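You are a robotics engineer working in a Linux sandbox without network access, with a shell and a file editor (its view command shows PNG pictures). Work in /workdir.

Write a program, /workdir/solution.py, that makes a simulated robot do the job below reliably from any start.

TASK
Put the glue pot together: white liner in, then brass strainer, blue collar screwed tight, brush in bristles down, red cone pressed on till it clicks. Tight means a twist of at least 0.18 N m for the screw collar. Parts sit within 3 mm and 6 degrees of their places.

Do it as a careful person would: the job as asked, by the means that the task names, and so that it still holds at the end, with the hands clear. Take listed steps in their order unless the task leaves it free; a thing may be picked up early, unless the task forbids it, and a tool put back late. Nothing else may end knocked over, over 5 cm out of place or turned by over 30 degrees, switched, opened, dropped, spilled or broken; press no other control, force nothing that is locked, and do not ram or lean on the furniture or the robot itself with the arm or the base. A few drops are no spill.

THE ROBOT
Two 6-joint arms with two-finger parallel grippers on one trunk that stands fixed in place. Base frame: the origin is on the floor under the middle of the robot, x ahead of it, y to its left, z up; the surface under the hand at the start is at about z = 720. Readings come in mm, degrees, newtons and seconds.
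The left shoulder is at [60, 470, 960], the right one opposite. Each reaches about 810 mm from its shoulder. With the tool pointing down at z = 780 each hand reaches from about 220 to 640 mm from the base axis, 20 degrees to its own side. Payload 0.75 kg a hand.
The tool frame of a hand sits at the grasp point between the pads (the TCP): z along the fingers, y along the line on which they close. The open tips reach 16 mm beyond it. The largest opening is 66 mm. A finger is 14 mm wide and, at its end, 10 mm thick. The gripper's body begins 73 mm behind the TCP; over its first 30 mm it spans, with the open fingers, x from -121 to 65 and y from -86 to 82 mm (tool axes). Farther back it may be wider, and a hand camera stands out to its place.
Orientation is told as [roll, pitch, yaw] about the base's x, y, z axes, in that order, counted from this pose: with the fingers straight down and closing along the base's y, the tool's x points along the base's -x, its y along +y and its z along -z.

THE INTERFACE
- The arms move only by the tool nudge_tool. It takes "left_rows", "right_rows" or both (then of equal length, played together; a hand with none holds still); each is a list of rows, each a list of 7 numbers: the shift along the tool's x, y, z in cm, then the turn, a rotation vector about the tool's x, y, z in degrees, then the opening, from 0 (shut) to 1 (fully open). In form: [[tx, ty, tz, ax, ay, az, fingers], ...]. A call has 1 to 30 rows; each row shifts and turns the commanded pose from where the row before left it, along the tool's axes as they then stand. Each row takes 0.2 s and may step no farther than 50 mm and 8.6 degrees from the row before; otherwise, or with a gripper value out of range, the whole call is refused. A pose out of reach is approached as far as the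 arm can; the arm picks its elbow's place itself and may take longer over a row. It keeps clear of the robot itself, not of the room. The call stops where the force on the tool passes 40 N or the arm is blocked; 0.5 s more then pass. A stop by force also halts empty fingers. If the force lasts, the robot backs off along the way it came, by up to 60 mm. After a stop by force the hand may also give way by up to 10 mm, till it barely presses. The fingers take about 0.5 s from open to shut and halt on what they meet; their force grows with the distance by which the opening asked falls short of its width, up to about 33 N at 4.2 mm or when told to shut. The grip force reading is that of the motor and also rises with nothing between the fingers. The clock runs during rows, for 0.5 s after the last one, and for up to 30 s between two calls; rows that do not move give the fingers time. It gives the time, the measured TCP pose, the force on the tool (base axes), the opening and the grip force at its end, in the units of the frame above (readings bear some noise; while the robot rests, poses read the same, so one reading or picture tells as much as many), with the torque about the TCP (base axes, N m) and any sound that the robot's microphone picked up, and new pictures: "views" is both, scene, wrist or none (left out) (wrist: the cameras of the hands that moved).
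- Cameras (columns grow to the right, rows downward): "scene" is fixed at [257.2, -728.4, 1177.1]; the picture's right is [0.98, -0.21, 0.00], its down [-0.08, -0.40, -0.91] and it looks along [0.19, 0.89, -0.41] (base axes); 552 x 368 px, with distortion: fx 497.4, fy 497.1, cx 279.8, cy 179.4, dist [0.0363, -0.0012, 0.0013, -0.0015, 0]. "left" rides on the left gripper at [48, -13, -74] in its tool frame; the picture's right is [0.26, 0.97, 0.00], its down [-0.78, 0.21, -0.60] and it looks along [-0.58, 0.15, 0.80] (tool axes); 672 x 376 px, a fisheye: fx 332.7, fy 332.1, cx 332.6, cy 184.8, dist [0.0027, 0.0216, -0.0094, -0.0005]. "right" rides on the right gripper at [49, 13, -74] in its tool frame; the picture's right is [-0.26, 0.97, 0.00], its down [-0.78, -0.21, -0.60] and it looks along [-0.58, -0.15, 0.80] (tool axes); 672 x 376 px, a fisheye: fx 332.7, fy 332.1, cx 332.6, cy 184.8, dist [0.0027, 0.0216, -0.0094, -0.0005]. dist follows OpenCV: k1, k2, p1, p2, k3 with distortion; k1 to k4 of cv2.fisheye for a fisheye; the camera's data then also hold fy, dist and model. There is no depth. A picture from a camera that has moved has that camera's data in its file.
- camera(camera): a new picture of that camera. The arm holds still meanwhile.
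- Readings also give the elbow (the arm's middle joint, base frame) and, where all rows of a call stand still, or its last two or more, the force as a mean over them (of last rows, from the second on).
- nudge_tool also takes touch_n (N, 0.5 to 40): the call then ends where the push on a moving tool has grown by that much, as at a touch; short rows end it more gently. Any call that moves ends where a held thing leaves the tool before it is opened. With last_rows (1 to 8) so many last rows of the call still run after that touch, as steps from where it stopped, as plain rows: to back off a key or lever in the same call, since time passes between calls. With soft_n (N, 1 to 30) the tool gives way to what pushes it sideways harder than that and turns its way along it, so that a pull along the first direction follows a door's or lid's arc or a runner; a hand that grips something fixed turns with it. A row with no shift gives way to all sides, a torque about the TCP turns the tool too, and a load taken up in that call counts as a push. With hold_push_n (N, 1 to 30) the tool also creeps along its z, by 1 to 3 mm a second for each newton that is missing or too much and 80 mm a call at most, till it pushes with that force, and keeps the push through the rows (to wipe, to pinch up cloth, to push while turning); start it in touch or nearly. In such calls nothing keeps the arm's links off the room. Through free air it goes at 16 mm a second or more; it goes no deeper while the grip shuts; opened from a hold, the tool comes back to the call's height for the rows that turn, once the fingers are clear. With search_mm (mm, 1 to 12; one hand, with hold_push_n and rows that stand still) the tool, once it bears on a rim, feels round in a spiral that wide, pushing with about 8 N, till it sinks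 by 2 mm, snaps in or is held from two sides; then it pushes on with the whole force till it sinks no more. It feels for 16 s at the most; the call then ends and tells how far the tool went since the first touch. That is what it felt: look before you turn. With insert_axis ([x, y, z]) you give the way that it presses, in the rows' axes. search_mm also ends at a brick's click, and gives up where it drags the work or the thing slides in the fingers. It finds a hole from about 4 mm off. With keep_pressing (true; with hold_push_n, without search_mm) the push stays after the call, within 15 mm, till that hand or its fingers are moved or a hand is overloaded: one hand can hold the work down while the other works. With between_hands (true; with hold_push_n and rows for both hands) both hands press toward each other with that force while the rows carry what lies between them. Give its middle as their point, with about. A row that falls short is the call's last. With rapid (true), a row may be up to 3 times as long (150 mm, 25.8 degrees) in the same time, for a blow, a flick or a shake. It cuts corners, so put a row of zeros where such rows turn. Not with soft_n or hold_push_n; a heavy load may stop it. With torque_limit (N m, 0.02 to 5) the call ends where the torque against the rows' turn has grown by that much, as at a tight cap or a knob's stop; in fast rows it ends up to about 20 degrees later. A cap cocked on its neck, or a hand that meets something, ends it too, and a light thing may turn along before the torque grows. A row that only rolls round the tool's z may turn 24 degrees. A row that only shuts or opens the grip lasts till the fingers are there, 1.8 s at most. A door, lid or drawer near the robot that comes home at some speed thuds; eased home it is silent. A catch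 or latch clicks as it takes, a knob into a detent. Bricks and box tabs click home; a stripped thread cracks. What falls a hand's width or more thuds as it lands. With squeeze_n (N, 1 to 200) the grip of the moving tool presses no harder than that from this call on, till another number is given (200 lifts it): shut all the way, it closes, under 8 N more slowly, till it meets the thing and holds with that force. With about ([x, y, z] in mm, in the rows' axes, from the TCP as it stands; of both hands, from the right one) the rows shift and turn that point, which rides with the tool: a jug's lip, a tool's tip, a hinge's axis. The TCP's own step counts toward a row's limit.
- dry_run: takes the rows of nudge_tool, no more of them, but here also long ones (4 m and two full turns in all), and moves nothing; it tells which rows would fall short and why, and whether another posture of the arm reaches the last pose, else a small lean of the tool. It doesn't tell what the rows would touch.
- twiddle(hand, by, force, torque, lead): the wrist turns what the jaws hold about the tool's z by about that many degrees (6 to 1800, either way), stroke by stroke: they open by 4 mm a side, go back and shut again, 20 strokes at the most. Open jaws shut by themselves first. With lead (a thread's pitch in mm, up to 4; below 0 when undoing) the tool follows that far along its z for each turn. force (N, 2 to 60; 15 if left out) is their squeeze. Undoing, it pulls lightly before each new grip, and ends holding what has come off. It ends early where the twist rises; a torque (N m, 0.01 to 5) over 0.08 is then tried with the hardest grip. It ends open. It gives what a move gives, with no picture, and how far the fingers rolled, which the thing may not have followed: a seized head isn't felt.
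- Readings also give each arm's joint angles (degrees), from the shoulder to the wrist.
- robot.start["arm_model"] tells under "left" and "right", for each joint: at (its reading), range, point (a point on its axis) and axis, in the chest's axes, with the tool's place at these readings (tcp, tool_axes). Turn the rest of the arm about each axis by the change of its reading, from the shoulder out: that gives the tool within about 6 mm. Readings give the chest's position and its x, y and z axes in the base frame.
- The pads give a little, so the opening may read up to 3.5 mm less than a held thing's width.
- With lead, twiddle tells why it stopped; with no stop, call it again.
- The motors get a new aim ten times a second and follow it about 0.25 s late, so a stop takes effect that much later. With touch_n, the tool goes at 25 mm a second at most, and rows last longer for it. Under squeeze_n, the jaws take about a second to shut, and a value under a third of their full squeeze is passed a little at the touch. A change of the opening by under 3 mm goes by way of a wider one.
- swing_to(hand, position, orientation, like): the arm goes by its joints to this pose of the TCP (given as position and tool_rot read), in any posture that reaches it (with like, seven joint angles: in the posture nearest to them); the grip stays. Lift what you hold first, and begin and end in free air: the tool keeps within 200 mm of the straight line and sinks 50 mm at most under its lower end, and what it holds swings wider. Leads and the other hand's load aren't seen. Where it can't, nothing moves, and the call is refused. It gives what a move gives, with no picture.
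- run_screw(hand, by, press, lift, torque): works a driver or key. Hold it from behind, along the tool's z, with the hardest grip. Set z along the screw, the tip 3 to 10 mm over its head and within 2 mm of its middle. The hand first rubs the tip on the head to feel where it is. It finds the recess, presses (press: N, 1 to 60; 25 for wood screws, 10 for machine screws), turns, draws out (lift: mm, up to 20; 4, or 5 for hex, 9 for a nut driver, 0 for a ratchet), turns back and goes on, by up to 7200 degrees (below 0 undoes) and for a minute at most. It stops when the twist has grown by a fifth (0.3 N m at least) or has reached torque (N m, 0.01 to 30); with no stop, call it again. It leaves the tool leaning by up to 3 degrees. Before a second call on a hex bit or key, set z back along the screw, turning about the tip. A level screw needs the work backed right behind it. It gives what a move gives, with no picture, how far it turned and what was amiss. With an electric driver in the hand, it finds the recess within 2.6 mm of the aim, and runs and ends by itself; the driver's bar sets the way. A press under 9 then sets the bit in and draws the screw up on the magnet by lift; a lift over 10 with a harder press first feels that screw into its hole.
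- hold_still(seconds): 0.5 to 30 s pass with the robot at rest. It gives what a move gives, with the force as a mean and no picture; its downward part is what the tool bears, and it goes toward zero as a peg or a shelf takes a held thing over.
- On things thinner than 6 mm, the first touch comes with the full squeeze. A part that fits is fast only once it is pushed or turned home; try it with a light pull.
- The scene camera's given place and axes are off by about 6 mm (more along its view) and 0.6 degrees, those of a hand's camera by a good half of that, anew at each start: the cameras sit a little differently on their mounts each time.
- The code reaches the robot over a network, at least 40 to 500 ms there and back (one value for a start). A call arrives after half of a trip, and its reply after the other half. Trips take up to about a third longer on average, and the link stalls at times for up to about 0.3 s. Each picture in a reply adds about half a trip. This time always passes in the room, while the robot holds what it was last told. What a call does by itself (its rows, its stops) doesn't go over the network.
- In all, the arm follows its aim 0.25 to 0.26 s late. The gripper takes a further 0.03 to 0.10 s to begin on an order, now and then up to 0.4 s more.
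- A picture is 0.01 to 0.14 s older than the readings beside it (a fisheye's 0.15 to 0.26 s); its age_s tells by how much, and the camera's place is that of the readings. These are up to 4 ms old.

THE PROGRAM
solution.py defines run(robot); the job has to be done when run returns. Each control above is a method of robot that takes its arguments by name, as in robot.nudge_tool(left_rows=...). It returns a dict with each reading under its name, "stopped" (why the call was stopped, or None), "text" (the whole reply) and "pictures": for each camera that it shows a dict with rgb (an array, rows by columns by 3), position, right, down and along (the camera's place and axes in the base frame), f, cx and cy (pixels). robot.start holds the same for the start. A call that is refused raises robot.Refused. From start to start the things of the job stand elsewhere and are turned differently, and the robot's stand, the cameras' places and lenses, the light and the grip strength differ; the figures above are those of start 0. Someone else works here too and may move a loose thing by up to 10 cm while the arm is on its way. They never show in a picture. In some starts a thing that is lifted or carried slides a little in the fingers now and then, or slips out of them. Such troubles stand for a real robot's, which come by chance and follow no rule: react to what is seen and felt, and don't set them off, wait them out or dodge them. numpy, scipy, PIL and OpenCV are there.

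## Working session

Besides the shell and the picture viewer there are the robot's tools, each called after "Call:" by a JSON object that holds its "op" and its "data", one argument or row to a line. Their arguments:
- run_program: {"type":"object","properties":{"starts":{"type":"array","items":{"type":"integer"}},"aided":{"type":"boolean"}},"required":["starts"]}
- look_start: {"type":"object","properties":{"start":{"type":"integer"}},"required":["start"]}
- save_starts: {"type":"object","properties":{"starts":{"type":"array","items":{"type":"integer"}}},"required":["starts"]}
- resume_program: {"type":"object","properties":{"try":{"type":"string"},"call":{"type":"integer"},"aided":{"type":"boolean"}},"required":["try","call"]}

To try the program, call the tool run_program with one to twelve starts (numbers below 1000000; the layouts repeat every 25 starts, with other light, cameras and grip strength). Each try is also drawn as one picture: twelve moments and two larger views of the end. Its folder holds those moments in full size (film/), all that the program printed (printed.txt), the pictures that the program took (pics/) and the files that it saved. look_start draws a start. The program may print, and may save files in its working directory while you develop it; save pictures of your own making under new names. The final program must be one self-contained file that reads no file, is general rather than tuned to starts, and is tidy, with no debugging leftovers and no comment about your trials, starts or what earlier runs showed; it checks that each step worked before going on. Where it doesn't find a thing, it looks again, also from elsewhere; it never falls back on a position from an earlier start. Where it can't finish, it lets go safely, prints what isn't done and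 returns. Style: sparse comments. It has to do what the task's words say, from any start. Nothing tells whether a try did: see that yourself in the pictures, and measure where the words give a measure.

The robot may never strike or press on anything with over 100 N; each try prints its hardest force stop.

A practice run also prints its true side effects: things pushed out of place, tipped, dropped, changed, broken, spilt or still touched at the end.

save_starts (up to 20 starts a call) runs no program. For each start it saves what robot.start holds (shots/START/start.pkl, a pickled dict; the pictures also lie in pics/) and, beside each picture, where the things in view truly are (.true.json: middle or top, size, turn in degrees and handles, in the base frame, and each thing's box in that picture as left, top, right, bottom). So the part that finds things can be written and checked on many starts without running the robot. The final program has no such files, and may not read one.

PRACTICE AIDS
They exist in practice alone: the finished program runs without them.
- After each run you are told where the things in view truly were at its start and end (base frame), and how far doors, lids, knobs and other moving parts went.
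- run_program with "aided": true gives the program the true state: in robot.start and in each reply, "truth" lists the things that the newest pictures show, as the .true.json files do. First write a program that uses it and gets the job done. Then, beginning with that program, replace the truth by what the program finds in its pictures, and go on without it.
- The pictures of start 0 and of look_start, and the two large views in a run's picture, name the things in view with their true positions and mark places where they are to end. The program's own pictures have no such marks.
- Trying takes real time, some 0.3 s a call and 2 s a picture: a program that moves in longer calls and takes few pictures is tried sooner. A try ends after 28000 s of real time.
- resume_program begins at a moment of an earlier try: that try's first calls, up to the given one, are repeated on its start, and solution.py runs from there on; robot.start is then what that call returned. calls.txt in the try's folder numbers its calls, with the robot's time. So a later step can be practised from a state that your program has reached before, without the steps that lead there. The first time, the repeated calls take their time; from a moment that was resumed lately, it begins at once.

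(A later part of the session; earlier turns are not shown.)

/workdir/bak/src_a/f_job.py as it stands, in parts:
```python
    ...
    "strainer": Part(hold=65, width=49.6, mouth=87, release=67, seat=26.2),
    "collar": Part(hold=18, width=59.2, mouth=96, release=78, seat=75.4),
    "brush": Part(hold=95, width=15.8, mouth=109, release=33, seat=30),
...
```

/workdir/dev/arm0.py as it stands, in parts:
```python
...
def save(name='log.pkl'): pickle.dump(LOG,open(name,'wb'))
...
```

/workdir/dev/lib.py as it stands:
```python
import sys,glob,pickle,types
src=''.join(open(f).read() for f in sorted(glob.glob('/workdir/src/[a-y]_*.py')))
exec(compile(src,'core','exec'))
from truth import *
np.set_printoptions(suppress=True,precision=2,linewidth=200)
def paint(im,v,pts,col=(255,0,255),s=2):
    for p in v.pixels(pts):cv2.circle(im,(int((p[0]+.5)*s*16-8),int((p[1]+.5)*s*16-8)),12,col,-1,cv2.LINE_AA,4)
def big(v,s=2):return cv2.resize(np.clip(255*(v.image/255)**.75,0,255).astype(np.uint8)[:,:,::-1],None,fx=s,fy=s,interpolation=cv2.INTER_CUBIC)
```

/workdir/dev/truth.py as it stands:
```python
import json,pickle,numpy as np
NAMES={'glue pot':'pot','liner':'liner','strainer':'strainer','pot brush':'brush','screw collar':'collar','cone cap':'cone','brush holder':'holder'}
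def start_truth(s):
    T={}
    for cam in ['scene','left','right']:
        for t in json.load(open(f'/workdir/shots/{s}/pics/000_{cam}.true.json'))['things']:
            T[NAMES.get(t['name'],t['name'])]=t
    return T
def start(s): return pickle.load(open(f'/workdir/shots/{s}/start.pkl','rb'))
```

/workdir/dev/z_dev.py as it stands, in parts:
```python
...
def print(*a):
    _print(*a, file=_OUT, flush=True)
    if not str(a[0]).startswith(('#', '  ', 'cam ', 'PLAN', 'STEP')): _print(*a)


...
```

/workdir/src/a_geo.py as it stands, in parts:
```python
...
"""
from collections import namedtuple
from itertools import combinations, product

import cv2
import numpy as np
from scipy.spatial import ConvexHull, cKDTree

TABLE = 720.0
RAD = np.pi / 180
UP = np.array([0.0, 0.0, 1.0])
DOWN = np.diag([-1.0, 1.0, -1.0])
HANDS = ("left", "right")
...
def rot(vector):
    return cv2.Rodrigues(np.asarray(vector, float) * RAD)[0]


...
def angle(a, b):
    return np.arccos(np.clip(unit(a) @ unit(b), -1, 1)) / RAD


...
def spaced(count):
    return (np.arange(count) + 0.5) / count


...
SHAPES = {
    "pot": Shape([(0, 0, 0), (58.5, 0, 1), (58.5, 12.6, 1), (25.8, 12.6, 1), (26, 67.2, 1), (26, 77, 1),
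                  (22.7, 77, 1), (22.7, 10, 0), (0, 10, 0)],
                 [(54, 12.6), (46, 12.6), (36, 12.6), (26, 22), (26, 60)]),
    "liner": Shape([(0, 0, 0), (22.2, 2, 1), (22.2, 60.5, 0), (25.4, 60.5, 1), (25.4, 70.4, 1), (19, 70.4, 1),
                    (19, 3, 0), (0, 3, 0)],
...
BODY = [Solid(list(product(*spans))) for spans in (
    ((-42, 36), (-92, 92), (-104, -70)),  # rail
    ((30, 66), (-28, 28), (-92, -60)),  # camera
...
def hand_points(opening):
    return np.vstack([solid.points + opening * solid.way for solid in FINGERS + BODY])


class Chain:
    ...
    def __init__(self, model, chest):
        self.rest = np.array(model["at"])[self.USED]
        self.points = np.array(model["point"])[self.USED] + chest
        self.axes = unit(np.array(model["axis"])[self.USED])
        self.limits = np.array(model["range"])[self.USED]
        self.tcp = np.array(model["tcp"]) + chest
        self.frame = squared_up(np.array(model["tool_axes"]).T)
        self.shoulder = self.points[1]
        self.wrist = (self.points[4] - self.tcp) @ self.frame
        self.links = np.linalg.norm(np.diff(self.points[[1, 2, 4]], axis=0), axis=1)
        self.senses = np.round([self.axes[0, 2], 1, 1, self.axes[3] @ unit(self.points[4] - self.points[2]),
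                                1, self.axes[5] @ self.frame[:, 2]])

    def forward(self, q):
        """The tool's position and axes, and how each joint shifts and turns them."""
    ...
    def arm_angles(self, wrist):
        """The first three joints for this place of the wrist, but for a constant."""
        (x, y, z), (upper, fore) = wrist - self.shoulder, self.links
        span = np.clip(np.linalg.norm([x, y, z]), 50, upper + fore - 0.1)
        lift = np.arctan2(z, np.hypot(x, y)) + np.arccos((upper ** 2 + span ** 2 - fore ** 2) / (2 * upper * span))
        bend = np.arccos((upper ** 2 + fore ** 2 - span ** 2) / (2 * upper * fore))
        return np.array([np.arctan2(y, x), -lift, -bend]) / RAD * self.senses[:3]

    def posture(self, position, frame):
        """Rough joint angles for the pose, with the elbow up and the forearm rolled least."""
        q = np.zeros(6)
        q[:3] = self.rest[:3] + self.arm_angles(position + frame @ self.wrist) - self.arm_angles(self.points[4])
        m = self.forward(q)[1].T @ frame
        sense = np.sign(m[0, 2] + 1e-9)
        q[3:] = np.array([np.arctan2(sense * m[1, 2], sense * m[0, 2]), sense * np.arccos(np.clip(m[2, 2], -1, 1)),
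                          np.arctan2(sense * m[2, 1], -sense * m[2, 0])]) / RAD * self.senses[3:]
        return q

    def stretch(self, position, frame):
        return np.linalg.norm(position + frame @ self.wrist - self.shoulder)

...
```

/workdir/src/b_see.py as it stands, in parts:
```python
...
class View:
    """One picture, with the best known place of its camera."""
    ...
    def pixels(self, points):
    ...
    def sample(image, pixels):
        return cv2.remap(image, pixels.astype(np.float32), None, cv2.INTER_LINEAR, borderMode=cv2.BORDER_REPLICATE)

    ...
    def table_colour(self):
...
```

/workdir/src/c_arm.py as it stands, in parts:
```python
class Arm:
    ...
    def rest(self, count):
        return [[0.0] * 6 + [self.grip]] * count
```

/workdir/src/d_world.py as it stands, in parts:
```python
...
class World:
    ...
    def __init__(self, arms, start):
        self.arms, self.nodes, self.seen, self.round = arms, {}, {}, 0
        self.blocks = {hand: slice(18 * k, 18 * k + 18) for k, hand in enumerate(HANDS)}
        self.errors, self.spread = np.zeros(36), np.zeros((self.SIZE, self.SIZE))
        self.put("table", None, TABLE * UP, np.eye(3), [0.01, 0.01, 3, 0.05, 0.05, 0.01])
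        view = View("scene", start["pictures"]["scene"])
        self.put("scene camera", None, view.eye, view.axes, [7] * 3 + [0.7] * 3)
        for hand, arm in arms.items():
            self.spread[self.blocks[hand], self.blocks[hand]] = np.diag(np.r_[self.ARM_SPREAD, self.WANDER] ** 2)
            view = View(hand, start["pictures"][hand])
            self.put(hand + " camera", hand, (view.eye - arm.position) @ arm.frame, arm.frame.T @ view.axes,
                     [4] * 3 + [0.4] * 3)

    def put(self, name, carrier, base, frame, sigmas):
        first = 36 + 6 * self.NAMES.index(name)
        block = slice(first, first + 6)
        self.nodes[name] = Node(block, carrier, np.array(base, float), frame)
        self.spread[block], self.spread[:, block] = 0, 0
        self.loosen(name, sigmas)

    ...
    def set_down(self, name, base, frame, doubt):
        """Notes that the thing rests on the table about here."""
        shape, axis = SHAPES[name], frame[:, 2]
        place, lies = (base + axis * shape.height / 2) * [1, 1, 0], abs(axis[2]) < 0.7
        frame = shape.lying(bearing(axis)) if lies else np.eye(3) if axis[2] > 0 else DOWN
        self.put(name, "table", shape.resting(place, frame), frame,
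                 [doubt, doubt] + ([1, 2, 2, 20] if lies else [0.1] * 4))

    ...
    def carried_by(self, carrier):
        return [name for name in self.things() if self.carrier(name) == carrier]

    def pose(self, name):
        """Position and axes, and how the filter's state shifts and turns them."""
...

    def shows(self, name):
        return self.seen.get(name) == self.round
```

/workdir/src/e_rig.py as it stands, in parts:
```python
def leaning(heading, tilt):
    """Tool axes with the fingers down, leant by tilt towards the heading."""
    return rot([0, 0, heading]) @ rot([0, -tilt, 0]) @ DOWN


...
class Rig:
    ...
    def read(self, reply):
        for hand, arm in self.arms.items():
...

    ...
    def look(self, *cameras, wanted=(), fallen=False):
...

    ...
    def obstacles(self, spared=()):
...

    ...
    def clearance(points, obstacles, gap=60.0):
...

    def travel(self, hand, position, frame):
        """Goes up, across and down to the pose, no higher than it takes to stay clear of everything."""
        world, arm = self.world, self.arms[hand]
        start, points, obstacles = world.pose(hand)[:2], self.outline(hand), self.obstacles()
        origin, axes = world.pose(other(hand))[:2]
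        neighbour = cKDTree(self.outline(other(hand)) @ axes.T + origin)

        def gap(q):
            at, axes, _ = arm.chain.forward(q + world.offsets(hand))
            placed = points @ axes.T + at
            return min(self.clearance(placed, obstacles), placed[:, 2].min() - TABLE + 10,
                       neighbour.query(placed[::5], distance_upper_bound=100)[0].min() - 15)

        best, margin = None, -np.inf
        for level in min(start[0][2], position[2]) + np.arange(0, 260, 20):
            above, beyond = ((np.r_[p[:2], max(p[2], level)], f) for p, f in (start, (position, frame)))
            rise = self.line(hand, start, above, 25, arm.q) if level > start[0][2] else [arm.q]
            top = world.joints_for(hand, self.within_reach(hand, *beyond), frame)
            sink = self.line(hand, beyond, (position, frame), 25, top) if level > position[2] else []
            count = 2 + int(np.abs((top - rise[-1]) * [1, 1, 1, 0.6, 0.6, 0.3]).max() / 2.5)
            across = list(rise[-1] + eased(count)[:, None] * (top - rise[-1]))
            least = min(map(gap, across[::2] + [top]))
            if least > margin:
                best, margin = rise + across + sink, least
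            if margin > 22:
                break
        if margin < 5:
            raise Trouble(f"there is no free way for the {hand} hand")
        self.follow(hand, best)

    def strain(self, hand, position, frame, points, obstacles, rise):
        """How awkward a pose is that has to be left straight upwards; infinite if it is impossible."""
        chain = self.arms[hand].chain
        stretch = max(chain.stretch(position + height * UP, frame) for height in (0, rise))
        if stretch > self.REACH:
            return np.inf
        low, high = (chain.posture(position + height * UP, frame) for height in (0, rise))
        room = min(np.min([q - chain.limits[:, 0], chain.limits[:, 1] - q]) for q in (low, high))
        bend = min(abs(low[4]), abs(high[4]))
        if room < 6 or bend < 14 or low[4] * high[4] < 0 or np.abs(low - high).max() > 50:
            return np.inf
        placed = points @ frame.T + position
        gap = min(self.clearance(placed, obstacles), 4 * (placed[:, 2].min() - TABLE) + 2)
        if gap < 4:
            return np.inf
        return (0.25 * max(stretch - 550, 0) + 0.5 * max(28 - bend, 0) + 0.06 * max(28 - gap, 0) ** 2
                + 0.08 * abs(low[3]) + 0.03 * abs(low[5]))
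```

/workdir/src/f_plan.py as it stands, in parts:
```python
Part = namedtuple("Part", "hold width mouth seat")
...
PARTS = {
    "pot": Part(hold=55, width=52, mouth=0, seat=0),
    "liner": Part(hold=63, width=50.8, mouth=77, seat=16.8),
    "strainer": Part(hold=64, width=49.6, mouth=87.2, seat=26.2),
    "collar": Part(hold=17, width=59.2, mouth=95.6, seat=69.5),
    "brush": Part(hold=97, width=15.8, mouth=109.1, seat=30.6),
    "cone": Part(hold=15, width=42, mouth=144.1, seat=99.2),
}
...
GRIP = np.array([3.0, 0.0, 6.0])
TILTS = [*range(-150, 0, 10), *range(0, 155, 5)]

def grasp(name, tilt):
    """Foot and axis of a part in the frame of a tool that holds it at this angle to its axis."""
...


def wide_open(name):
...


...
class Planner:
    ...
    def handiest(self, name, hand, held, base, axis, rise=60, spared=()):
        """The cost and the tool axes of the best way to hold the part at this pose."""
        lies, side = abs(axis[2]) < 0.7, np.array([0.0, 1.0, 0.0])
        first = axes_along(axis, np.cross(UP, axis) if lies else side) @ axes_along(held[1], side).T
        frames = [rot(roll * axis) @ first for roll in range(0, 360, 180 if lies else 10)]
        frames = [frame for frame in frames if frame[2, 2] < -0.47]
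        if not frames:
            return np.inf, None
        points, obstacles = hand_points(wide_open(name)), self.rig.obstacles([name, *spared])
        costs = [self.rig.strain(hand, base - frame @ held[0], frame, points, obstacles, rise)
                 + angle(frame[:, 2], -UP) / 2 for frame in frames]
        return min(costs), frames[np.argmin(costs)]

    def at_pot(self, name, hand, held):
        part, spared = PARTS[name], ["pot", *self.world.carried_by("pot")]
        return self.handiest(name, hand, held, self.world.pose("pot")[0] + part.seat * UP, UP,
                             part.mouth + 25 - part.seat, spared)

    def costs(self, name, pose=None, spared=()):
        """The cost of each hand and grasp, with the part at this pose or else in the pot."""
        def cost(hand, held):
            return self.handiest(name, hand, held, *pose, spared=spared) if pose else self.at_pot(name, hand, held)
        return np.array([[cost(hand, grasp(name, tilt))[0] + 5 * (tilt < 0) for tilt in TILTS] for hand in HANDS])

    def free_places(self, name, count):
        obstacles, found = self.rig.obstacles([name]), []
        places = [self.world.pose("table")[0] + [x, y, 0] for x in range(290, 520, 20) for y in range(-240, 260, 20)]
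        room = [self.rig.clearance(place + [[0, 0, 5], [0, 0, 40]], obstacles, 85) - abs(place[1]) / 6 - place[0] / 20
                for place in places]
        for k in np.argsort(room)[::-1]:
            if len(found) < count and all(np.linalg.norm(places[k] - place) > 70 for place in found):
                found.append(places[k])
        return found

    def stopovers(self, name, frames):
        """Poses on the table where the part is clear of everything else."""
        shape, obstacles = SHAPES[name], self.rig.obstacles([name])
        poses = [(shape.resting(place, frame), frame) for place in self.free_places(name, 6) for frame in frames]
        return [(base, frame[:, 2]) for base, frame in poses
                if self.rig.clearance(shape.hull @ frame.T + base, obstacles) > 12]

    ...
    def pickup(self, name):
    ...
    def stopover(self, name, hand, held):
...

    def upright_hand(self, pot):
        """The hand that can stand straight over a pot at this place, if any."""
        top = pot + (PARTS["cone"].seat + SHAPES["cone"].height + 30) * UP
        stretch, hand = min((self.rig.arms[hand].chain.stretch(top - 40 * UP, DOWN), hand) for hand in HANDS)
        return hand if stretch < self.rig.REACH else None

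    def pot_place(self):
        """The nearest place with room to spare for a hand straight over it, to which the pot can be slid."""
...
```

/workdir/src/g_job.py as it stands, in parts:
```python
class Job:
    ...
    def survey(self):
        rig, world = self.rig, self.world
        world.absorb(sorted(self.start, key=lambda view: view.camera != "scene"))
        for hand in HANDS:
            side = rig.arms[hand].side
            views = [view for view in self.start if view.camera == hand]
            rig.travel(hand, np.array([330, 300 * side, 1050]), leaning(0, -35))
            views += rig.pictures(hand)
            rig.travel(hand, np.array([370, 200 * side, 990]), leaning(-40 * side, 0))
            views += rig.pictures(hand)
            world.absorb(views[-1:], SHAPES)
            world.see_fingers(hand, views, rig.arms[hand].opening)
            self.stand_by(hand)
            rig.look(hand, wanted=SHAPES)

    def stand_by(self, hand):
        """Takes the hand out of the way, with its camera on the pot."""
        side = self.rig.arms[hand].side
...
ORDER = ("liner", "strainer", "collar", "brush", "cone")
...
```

```bash
cd /workdir/dev && cat > p0.py <<'EOF'
from lib import *
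import time
class R:pass
for s in (map(int,sys.argv[1:]) if sys.argv[1:] else range(25)):
    r=R();r.start=start(s);j=Job(r);T=start_truth(s);P=j.planner;w=j.world
    for n in SHAPES:
        if n in T:w.put(n,'table',[*T[n]['centre'][:2],0],np.eye(3),[1]*6)
    t=time.time();out=[]
    for n in ORDER:
        pot=w.pose('pot')[0]
        if n=='collar' and not P.upright_hand(pot):
            try:
                pl=P.pot_place();sp=w.carried_by('pot');c=sum(P.costs('pot',(b,UP),sp) for b in (pot,pl))
                out.append(f'SLIDE {np.linalg.norm(pl-pot):.0f} {HANDS[c.argmin()//len(TILTS)][0]}{TILTS[c.argmin()%len(TILTS)]} c{c.min():.0f}');w.set_down('pot',pl,np.eye(3),1)
            except Trouble as e:out.append(str(e))
        try:
            h,held,near=P.pickup(n);c=P.at_pot(n,h,held)[0]
            out.append(f'{n[:3]} {h[0]}{np.arctan2(-held[1][0],-held[1][2])/RAD:.0f}'+(' RELAY '+str(P.stopover(n,h,held)[0]) if c==np.inf else f' c{c:.0f}'))
        except Trouble as e:out.append(n+' NONE')
        w.put(n,'pot',PARTS[n].seat*UP,np.eye(3),[1]*6)
    print(s,' | '.join(out),round(time.time()-t,1),flush=True)
EOF
(OMP_NUM_THREADS=1 python p0.py 0 1 2 3 4 5 6 7 8 9 10 11 12 > /tmp/a.txt 2>&1 &  OMP_NUM_THREADS=1 python p0.py 13 14 15 16 17 18 19 20 21 22 23 24 > /tmp/b.txt 2>&1; wait); cat /tmp/a.txt /tmp/b.txt
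```

```text
0 lin l35 c26 | str l35 c26 | col r0 c3 | bru r15 c8 | con r0 c6 29.1
1 lin l0 c0 | str l0 c0 | col r15 c8 | bru r10 c14 | con r5 c13 33.2
2 lin l0 c0 | str l0 c0 | col r25 c21 | bru r30 c25 | con l15 c8 30.2
3 lin l5 c3 | str l0 c2 | col l10 c5 | bru l30 c17 | con r30 c25 33.0
4 lin l5 c10 | str l15 c8 | col r20 c20 | bru r30 c22 | con r40 c23 25.0
5 lin l0 c10 | str l40 c27 | col l0 c8 | bru l30 c15 | con l10 c7 35.2
6 lin l0 c0 | str l0 c0 | col l25 c15 | bru l30 c18 | con r25 c22 33.1
7 lin l0 c0 | str l5 c3 | col l35 c23 | bru l40 c26 | con l0 c0 32.5
8 lin l35 c26 | str l25 RELAY (array([330., -60., 720.]), array([0., 0., 1.])) | SLIDE 10 r10 c12 | col r0 c9 | bru l40 c27 | cone NONE 87.1
9 lin l25 c13 | str l15 c12 | SLIDE 25 l10 c16 | col r35 c26 | bru l10 c12 | con r35 c27 25.3
10 lin l0 c4 | str l5 c3 | col r15 c18 | bru r25 c20 | con l15 c8 30.9
11 lin l20 c17 | str l20 c18 | col r0 c0 | bru r5 c3 | con r0 c0 36.8
12 lin l15 c17 | str l15 c18 | SLIDE 45 r10 c20 | col r0 c9 | bru r35 c21 | con r10 c7 27.3
13 lin l10 c12 | str l20 c10 | SLIDE 20 l10 c15 | col r25 c19 | bru l10 c12 | con r25 c22 31.6
14 lin l0 c0 | str l0 c0 | col r15 c16 | bru l0 c0 | con r20 c17 37.3
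15 lin l25 c13 | str l15 c17 | SLIDE 20 r10 c15 | col r0 c10 | bru r10 c12 | con r15 c8 34.6
16 lin l5 c13 | str r30 c23 | SLIDE 15 l10 c14 | col l20 c10 | bru l20 c10 | con r30 c23 30.4
17 lin l5 c3 | str l0 c3 | col r15 c16 | bru r20 c20 | con r15 c18 32.3
18 lin l0 RELAY (array([290.,   0., 720.]), array([0., 0., 1.])) | str r15 c14 | SLIDE 35 r10 c19 | col l0 RELAY (array([290.,   0., 720.]), array([0., 0., 1.])) | bru r20 c10 | con r5 c10 140.8
19 lin l35 c24 | str l35 c25 | SLIDE 30 r10 c17 | col r0 c10 | bru r30 c16 | con r15 c8 26.0
20 lin l0 c0 | str l0 c0 | col l0 c0 | bru l15 c8 | con l25 c16 37.0
21 lin l0 c10 | str l5 c9 | col r10 c16 | bru r20 c18 | con l15 c8 27.7
22 lin l0 c0 | str l0 c0 | col r15 c15 | bru l5 c3 | con l0 c0 40.5
23 lin r20 c11 | str r15 c8 | col r0 c0 | bru r0 c0 | con r0 c0 31.4
24 lin l30 c24 | str l30 c25 | col r20 c10 | bru l35 c26 | con r0 c10 15.9
```

```bash
cd /workdir/dev && OMP_NUM_THREADS=1 python - <<'EOF'
from lib import *
class R:pass
for s in (8,12,18):
    r=R();r.start=start(s);j=Job(r);T=start_truth(s);c=j.rig.arms['right'].chain
    print(s,c.links,c.wrist,c.shoulder,j.rig.arms['left'].chain.shoulder,{n:T[n]['centre'][:2] for n in SHAPES if n in T})
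    for z in (820,848,865,898): print(z,[round(a.chain.stretch(np.r_[T['pot']['centre'][:2],z],DOWN)) for a in j.rig.arms.values()])
EOF
```

```text
8 [305.84 299.97] [  -0.1    -0.04 -199.72] [  60.1 -470.   959.9] [ 60.1 470.  959.9] {'pot': [486.0, -71.0], 'liner': [488.0, 180.0], 'strainer': [581.0, 76.0], 'collar': [502.0, -270.0], 'brush': [498.0, 107.0], 'cone': [613.0, -89.0], 'holder': [592.0, -10.0]}
820 [691, 587]
848 [694, 590]
865 [697, 593]
898 [702, 600]
12 [305.81 300.01] [  -0.08   -0.06 -199.71] [  60.  -470.1  960.1] [ 60.  469.9 960.1] {'pot': [467.0, -6.0], 'liner': [481.0, 158.0], 'strainer': [583.0, 196.0], 'collar': [472.0, -217.0], 'brush': [600.0, -32.0], 'cone': [581.0, -179.0], 'holder': [605.0, 8.0]}
820 [629, 620]
848 [632, 623]
865 [635, 626]
898 [641, 632]
18 [305.88 300.04] [  -0.08    0.   -199.72] [  60.1 -470.1  960. ] [ 60.1 469.9 960. ] {'pot': [544.0, -97.0], 'liner': [530.0, 134.0], 'strainer': [410.0, 9.0], 'collar': [433.0, 181.0], 'brush': [353.0, 90.0], 'cone': [413.0, -143.0], 'holder': [542.0, 40.0]}
820 [748, 614]
848 [751, 617]
865 [753, 620]
898 [758, 626]
```

View /workdir/shots/8/pics/000_scene.png

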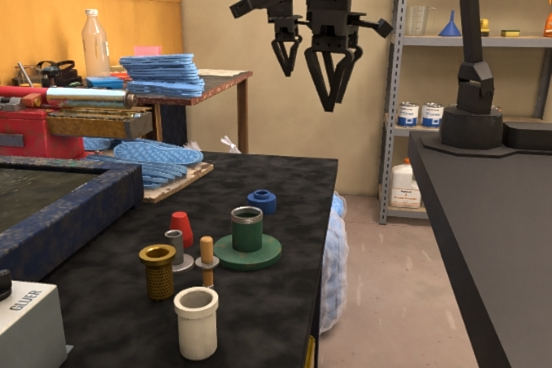

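```bash
cd /workdir/dev && OMP_NUM_THREADS=1 python - <<'EOF'
from lib import *
import json
for s in range(25):
    st=start(s);T=start_truth(s)
    js=json.load(open(glob.glob(f'../shots/{s}/pics/000_scene*.true.json')[0]))
    js=js if isinstance(js,list) else js.get('things',js)
    box=[t['centre'] for t in js if t['name']=='gluer switch']
    v=View('scene',st['pictures']['scene']);e=[]
    for y in (-150,0,150):
        xs=np.arange(150,480,2.);p=np.c_[xs,np.full(len(xs),y),np.full(len(xs),720.)]
        g=v.sample(v.image,v.pixels(p)[None])[0];tc=v.table_colour()
        dark=(np.abs(np.log((g+8)/(tc+5))).max(1)<0.55)
        run=np.convolve(dark,np.ones(12),'valid')==12
        k=[i for i in range(1,len(run)) if run[i] and not run[i-1]]
        e.append([int(xs[i]) for i in k])
    P=np.array([T[n]['centre'][:2] for n in SHAPES if n in T])
    print(s,box,'edge',e,'things x',P[:,0].min(),P[:,0].max(),'y',P[:,1].min(),P[:,1].max(),'pot',T['pot']['centre'][:2])
EOF
```

```text
0 [[682.0, 205.0, 831.0]] edge [[348], [334], [348, 436]] things x 414.0 592.0 y -239.0 185.0 pot [457.0, -91.0]
1 [[582.0, 305.0, 831.0]] edge [[426], [], [420]] things x 329.0 495.0 y -137.0 223.0 pot [359.0, 35.0]
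2 [[632.0, 355.0, 831.0]] edge [[306], [308, 372], [306, 452]] things x 405.0 557.0 y -112.0 252.0 pot [405.0, 96.0]
3 [[682.0, 355.0, 831.0]] edge [[262], [274, 414], [274, 380]] things x 407.0 592.0 y -96.0 262.0 pot [439.0, 89.0]
4 [[682.0, 305.0, 831.0]] edge [[358, 456], [152, 356], [166, 322]] things x 435.0 596.0 y -145.0 162.0 pot [454.0, 47.0]
5 [[582.0, 255.0, 831.0]] edge [[270, 368], [316, 358, 410], [270, 366]] things x 317.0 508.0 y -169.0 175.0 pot [508.0, 117.0]
6 [[632.0, 355.0, 831.0]] edge [[306], [308, 442], [310, 422]] things x 403.0 553.0 y -151.0 307.0 pot [403.0, 88.0]
7 [[632.0, 405.0, 831.0]] edge [[308], [420], [310, 380, 456]] things x 391.0 550.0 y -106.0 284.0 pot [420.0, 196.0]
8 [[682.0, 255.0, 831.0]] edge [[362], [356], [360]] things x 486.0 613.0 y -270.0 180.0 pot [486.0, -71.0]
9 [[732.0, 305.0, 831.0]] edge [[174, 426], [428], [242, 438]] things x 471.0 642.0 y -144.0 268.0 pot [504.0, 66.0]
10 [[632.0, 305.0, 831.0]] edge [[326], [328, 396], [328, 376]] things x 386.0 554.0 y -150.0 226.0 pot [415.0, 55.0]
11 [[632.0, 205.0, 831.0]] edge [[304, 364, 408], [304], [306]] things x 379.0 506.0 y -253.0 164.0 pot [379.0, -77.0]
12 [[682.0, 255.0, 831.0]] edge [[362], [356], [350]] things x 467.0 605.0 y -217.0 196.0 pot [467.0, -6.0]
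13 [[682.0, 305.0, 831.0]] edge [[446], [186, 364], [184, 370, 426]] things x 431.0 592.0 y -199.0 242.0 pot [476.0, 47.0]
14 [[582.0, 305.0, 831.0]] edge [[376], [254, 424], [250, 320, 390]] things x 357.0 492.0 y -144.0 218.0 pot [361.0, 79.0]
15 [] edge [[456], [440], [202, 382]] things x 417.0 600.0 y -227.0 127.0 pot [448.0, -17.0]
16 [[682.0, 305.0, 831.0]] edge [[352], [444], [366]] things x 393.0 595.0 y -180.0 260.0 pot [478.0, 52.0]
17 [[632.0, 305.0, 831.0]] edge [[322], [322, 450], [176, 320]] things x 378.0 542.0 y -185.0 231.0 pot [404.0, 51.0]
18 [[632.0, 305.0, 831.0]] edge [[328, 438], [328, 430], [232, 448]] things x 353.0 544.0 y -143.0 181.0 pot [544.0, -97.0]
19 [] edge [[424], [426], [260]] things x 491.0 641.0 y -266.0 187.0 pot [497.0, -56.0]
20 [[582.0, 405.0, 831.0]] edge [[250], [256, 338], [256, 324]] things x 328.0 498.0 y -74.0 379.0 pot [370.0, 140.0]
21 [[632.0, 255.0, 831.0]] edge [[410], [322], [170, 324]] things x 366.0 542.0 y -188.0 216.0 pot [424.0, 27.0]
22 [[582.0, 355.0, 831.0]] edge [[], [268], [342, 440]] things x 307.0 492.0 y -101.0 296.0 pot [383.0, 62.0]
23 [[582.0, 205.0, 831.0]] edge [[258], [260, 376], [344, 442]] things x 306.0 492.0 y -278.0 129.0 pot [362.0, -104.0]
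24 [[682.0, 205.0, 831.0]] edge [[290, 344], [258, 342], [342]] things x 425.0 592.0 y -181.0 154.0 pot [465.0, -72.0]
```

```bash
cd /workdir/dev && OMP_NUM_THREADS=1 python - <<'EOF'
from lib import *
class R:pass
s=8
r=R();r.start=start(s);j=Job(r);T=start_truth(s);P=j.planner;w=j.world
for n in SHAPES: w.put(n,'table',[*T[n]['centre'][:2],0],np.eye(3),[1]*6)
for n in ORDER[:4]: w.put(n,'pot',PARTS[n].seat*UP,np.eye(3),[1]*6)
base=w.pose('cone')[0];ch=j.rig.arms['right'].chain;pts=hand_points(62);ob=j.rig.obstacles(['cone'])
for t in (25,30,35,40,45,50,55,-30,-40):
    out=[]
    for h in range(-20,110,10):
        ax=leaning(h+(180 if t<0 else 0),t);pos=base-ax@grasp('cone',t)[0];pl=pts@ax.T+pos
        st=max(ch.stretch(pos+k*UP,ax) for k in (0,60));q=ch.posture(pos,ax)
        out.append('   --    ' if st>592 else f'{j.rig.clearance(pl,ob):3.0f}/{pl[:,2].min()-720:2.0f}/{q[4]:2.0f}')
    print(t,' '.join(out))
EOF
```

```text
25    --        --        --        --       6/ 3/50  -1/ 3/48 -13/ 3/48 -13/ 3/50    --        --        --        --        --    
30    --        --        --      -4/ 2/45   0/ 2/39  -8/ 2/37 -14/ 2/37 -10/ 2/40  -3/ 2/45    --        --        --        --    
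35    --        --      -6/ 2/45  -8/ 2/37  -6/ 2/30 -14/ 2/27 -18/ 2/27 -10/ 2/31  -2/ 2/38   4/ 2/46    --        --        --    
40    --      -9/ 3/52 -10/ 3/40 -10/ 3/31  -9/ 3/23 -18/ 3/18 -22/ 3/18 -12/ 3/23  -3/ 3/31   4/ 3/41   8/ 3/53    --        --    
45    --     -11/ 3/49 -12/ 3/37 -12/ 3/27 -13/ 3/17 -21/ 3/ 9 -21/ 3/10 -12/ 3/18  -2/ 3/27   4/ 3/38  11/ 3/50    --        --    
50    --     -13/ 3/48 -16/ 3/36 -14/ 3/25 -17/ 3/15 -22/ 3/-5 -19/ 3/ 5 -12/ 3/15  -3/ 3/26   4/ 3/37  14/ 3/49    --        --    
55    --     -13/ 1/48 -24/ 1/36 -18/ 1/26 -21/ 1/-17 -21/ 1/-10 -20/ 1/-10 -12/ 1/-17  -2/ 1/27   5/ 1/37  19/ 1/49    --        --    
-30    --        --     -19/ 3/51 -13/ 3/43 -10/ 3/38 -14/ 3/35 -21/ 3/35 -10/ 3/38  -3/ 3/44   4/ 3/52    --        --        --    
-40    --     -21/ 4/51 -17/ 4/40 -15/ 4/30 -17/ 4/22 -21/ 4/16 -22/ 4/17 -10/ 4/22  -3/ 4/31   4/ 4/40  11/ 4/52    --        --    
```

```bash
cd /workdir && python - <<'EOF'
from PIL import Image
import glob
fs=sorted(glob.glob('runs/016_start1/pics/*right.png'))
print(len(fs),fs[:6])
ims=[Image.open(fs[k]) for k in (0,2)]
sc=Image.open(sorted(glob.glob('runs/016_start1/pics/*scene.png'))[3])
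W=Image.new('RGB',(1344,376+736))
W.paste(ims[0],(0,0));W.paste(ims[1],(672,0));W.paste(sc.resize((1104,736)),(0,376));W.save('dev/a.png')
EOF
```

```text
21 ['runs/016_start1/pics/114_right.png', 'runs/016_start1/pics/119_right.png', 'runs/016_start1/pics/121_right.png', 'runs/016_start1/pics/123_right.png', 'runs/016_start1/pics/126_right.png', 'runs/016_start1/pics/135_right.png']
```

View /workdir/dev/a.png

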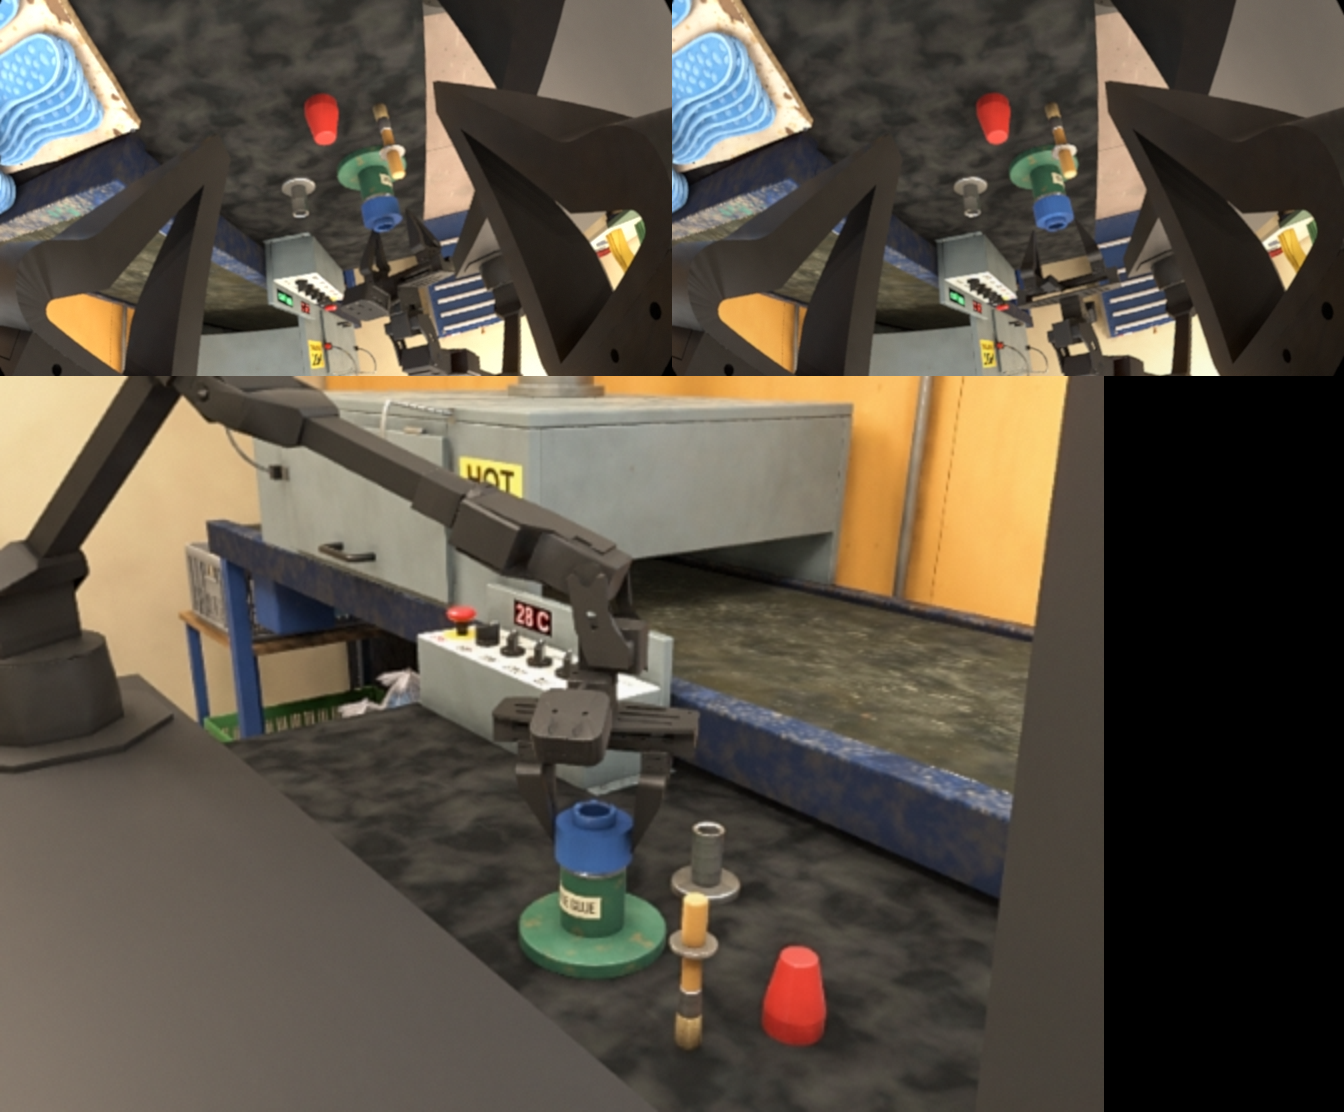

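```bash
cd /workdir && python - <<'EOF'
p='src/a_geo.py'; s=open(p).read()
s=s.replace("((-42, 36), (-92, 92), (-104, -70)),  # rail","((-42, 36), (-87, 87), (-104, -70)),  # rail")
s=s.replace('''                                1, self.axes[5] @ self.frame[:, 2]])
''','''                                1, self.axes[5] @ self.frame[:, 2]])
        self.zero = self.rest[:3] - self.arm_angles(self.points[4])
''')
s=s.replace("q[:3] = self.rest[:3] + self.arm_angles(position + frame @ self.wrist) - self.arm_angles(self.points[4])","q[:3] = self.zero + self.arm_angles(position + frame @ self.wrist)")
s=s.replace('''        m = self.forward(q)[1].T @ frame
''','''        turns = [rot(axis * change) for axis, change in zip(self.axes, q - self.rest)]
        m = (reduce(np.matmul, turns) @ self.frame).T @ frame
''')
s=s.replace("from collections import namedtuple\n","from collections import namedtuple\nfrom functools import reduce\n")
s=s.replace("from scipy.spatial import ConvexHull, cKDTree","from scipy.spatial import ConvexHull, cKDTree")
open(p,'w').write(s)

p='src/e_rig.py'; s=open(p).read()
a=s.index('    def strain')
s=s[:a]+'''    def strain(self, hand, position, frame, rise):
        """How awkward a pose is that has to be left straight upwards; infinite if it is impossible."""
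        chain = self.arms[hand].chain
        stretch = max(chain.stretch(position + height * UP, frame) for height in (0, rise))
        if stretch > self.REACH:
            return np.inf
        low, high = (chain.posture(position + height * UP, frame) for height in (0, rise))
        room = min(np.min([q - chain.limits[:, 0], chain.limits[:, 1] - q]) for q in (low, high))
        bend = min(abs(low[4]), abs(high[4]))
        if room < 6 or bend < 14 or low[4] * high[4] < 0 or np.abs(low - high).max() > 50:
            return np.inf
        return 0.25 * max(stretch - 550, 0) + 0.5 * max(28 - bend, 0) + 0.08 * abs(low[3]) + 0.03 * abs(low[5])


'''
s=s.replace('''    def travel(self''','''    def headroom(self, points):
        """The gap to the table and to the machine behind the parts, whose control box is on the left."""
        (x, y, z), back = (points - self.world.pose("table")[0]).T, self.world.ground[:, 0].max(initial=450) + 30
        return min(4 * z.min() + 2, np.maximum(back - x, np.minimum(z - 70, np.maximum(z - 120, 150 - y))).min())

    def travel(self''')
s=s.replace("return min(self.clearance(placed, obstacles), placed[:, 2].min() - TABLE + 10,","return min(self.clearance(placed, obstacles), self.headroom(placed),")
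open(p,'w').write(s)

p='src/d_world.py'; s=open(p).read()
s=s.replace('''        self.errors, self.spread = np.zeros(36), np.zeros((self.SIZE, self.SIZE))
''','''        self.errors, self.spread = np.zeros(36), np.zeros((self.SIZE, self.SIZE))
        self.ground = np.zeros((0, 2))
''')
s=s.replace('''    def shows(self, name):''','''    def note_ground(self):
        """Where things stand there is table, and none of the machine."""
        ring = np.c_[np.cos(2 * np.pi * spaced(8)), np.sin(2 * np.pi * spaced(8))]
        self.ground = np.vstack([self.ground, *(self.pose(name)[0][:2] + 15 * ring for name in self.carried_by("table"))])

    def shows(self, name):''')
open(p,'w').write(s)

p='src/f_plan.py'; s=open(p).read()
s=s.replace('"collar": Part(hold=17','"collar": Part(hold=18').replace('"cone": Part(hold=15','"cone": Part(hold=17')
a=s.index('        frames = [frame for frame in frames if'); b=s.index('    def at_pot')
s=s[:a]+'''        options = [(self.rig.strain(hand, base - frame @ held[0], frame, rise) + angle(frame[:, 2], -UP) / 2, frame)
                   for frame in frames if frame[2, 2] < -0.47]
        points, obstacles, best = hand_points(wide_open(name)), self.rig.obstacles([name, *spared]), (np.inf, None)
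        for cost, frame in sorted(options, key=lambda option: option[0]):
            if cost >= best[0]:
                break
            placed = (points - held[0]) @ frame.T + base
            gap = min(self.rig.clearance(placed, obstacles), self.rig.headroom(placed))
            cost += 0.06 * max(28 - gap, 0) ** 2 if gap > 4 else np.inf
            if cost < best[0]:
                best = cost, frame
        return best

'''+s[b:]
a=s.index('    def costs'); b=s.index('    def stopovers')
s=s[:a]+'''    def costs(self, name, pose=None, spared=()):
        """The cost of each hand and grasp, with the part at this pose or else in the pot."""
        def cost(hand, held):
            return self.handiest(name, hand, held, *pose, spared=spared) if pose else self.at_pot(name, hand, held)
        return np.array([[cost(hand, grasp(name, tilt))[0] + 5 * (tilt < 0) for tilt in TILTS] for hand in HANDS])

    def free_places(self, name, count):
        """Roomy places amid those where things have stood, the ones between the arms first."""
        obstacles, sides, found = self.rig.obstacles([name]), ConvexHull(self.world.ground).equations, []
        places = [self.world.pose("table")[0] + [x, y, 0] for x in range(260, 640, 15) for y in range(-330, 340, 15)
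                  if (sides @ [x, y, 1]).max() < 0]
        room = [self.rig.clearance(place + [[0, 0, 5], [0, 0, 40]], obstacles, 70) - abs(place[1]) / 5 - place[0] / 6
                for place in places]
        for k in np.argsort(room)[::-1]:
            if len(found) < count and all(np.linalg.norm(places[k] - place) > 60 for place in found):
                found.append(places[k])
        return found

'''+s[b:]
s=s.replace("TILTS = [*range(-150, 0, 10), *range(0, 155, 5)]","TILTS = [*range(-150, 0, 15), *range(0, 60, 5), *range(60, 160, 10)]")
s=s.replace('''        top = pot + (PARTS["cone"].seat + SHAPES["cone"].height + 30) * UP
        stretch, hand = min((self.rig.arms[hand].chain.stretch(top - 40 * UP, DOWN), hand) for hand in HANDS)
''','''        stretch, hand = min((self.rig.arms[hand].chain.stretch(pot + 128 * UP, DOWN), hand) for hand in HANDS)
''')
open(p,'w').write(s)
p='src/g_job.py'; s=open(p).read()
s=s.replace('''            rig.look(hand, wanted=SHAPES)

    def stand_by''','''            rig.look(hand, wanted=SHAPES)
        world.note_ground()

    def stand_by''')
open(p,'w').write(s)
EOF
cd dev; sed -i 's/    t=time.time();out=\[\]/    t=time.time();out=[];w.note_ground()/' p0.py
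(OMP_NUM_THREADS=1 python p0.py 0 1 2 3 4 5 6 7 8 9 10 11 12 > /tmp/a.txt 2>&1 &  OMP_NUM_THREADS=1 python p0.py 13 14 15 16 17 18 19 20 21 22 23 24 > /tmp/b.txt 2>&1; wait); cat /tmp/a.txt /tmp/b.txt
```

```text
0 lin l35 c26 | str l35 c26 | col r0 c3 | bru r15 c8 | con r0 c6 9.6
1 lin l0 c0 | str l0 c0 | col r15 c8 | bru r10 c14 | con r5 c13 11.3
2 lin l0 c0 | str l5 c3 | col r25 c21 | bru r30 c25 | con l15 c8 9.9
3 lin l5 c3 | str l0 c2 | col l10 c5 | bru l30 c17 | con r30 c25 9.8
4 lin l5 c10 | str l20 c10 | col r20 c20 | bru r30 c22 | con r40 c23 7.7
5 lin l0 c13 | str l40 c27 | col l0 c10 | bru l30 c16 | con l10 c9 10.6
6 lin l0 c0 | str l0 c0 | col l25 c15 | bru l30 c18 | con r25 c22 9.3
7 lin l5 c3 | str l5 c3 | col l35 c23 | bru l40 c26 | con l0 c0 10.0
8 lin l35 c26 | str l25 RELAY (array([485., 180., 720.]), array([0., 0., 1.])) | col r5 c10 | bru l40 c28 | cone NONE 17.4
9 lin l25 c13 | str l15 c12 | SLIDE 25 l10 c17 | col r30 c25 | bru l10 c13 | con r35 c25 8.3
10 lin l0 c4 | str l5 c3 | col r15 c18 | bru r25 c20 | con r20 c19 9.8
11 lin l20 c17 | str l20 c18 | col r0 c0 | bru r5 c3 | con r5 c3 10.3
12 lin l15 c17 | str l15 c18 | SLIDE 40 r10 c20 | col r0 c10 | bru r35 c21 | con r15 c8 9.4
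13 lin l10 c12 | str l15 c10 | SLIDE 15 l10 c16 | col r25 c21 | bru l10 c13 | con r25 c23 10.1
14 lin l0 c0 | str l0 c0 | col r15 c16 | bru l0 c0 | con r20 c17 11.7
15 lin l25 c13 | str l15 c17 | SLIDE 20 r10 c15 | col r0 c10 | bru r10 c13 | con r15 c8 11.1
16 lin l5 c13 | str r30 c23 | SLIDE 15 l10 c15 | col l20 c10 | bru l20 c10 | con r25 c23 9.7
17 lin l10 c5 | str l0 c3 | col r15 c16 | bru r20 c20 | con r20 c16 9.9
18 lin l15 RELAY (array([380., -60., 720.]), array([0., 0., 1.])) | str r15 c17 | SLIDE 35 r10 c22 | col l0 RELAY (array([365.,   0., 720.]), array([0., 0., 1.])) | bru r20 c10 | con r10 c9 42.9
19 lin l35 c24 | str l35 c25 | SLIDE 25 r10 c17 | col r0 c10 | bru r30 c16 | con r15 c8 8.3
20 lin l0 c0 | str l0 c0 | col l0 c0 | bru l15 c8 | con l25 c16 11.2
21 lin l0 c10 | str l5 c9 | col r15 c14 | bru r20 c18 | con l15 c8 9.1
22 lin l0 c0 | str l0 c0 | col r15 c15 | bru l5 c3 | con l0 c0 12.1
23 lin r20 c11 | str r15 c8 | col r0 c0 | bru r0 c0 | con r0 c0 10.5
24 lin l30 c24 | str l30 c25 | col r20 c10 | bru l35 c26 | con r10 c7 8.4
```

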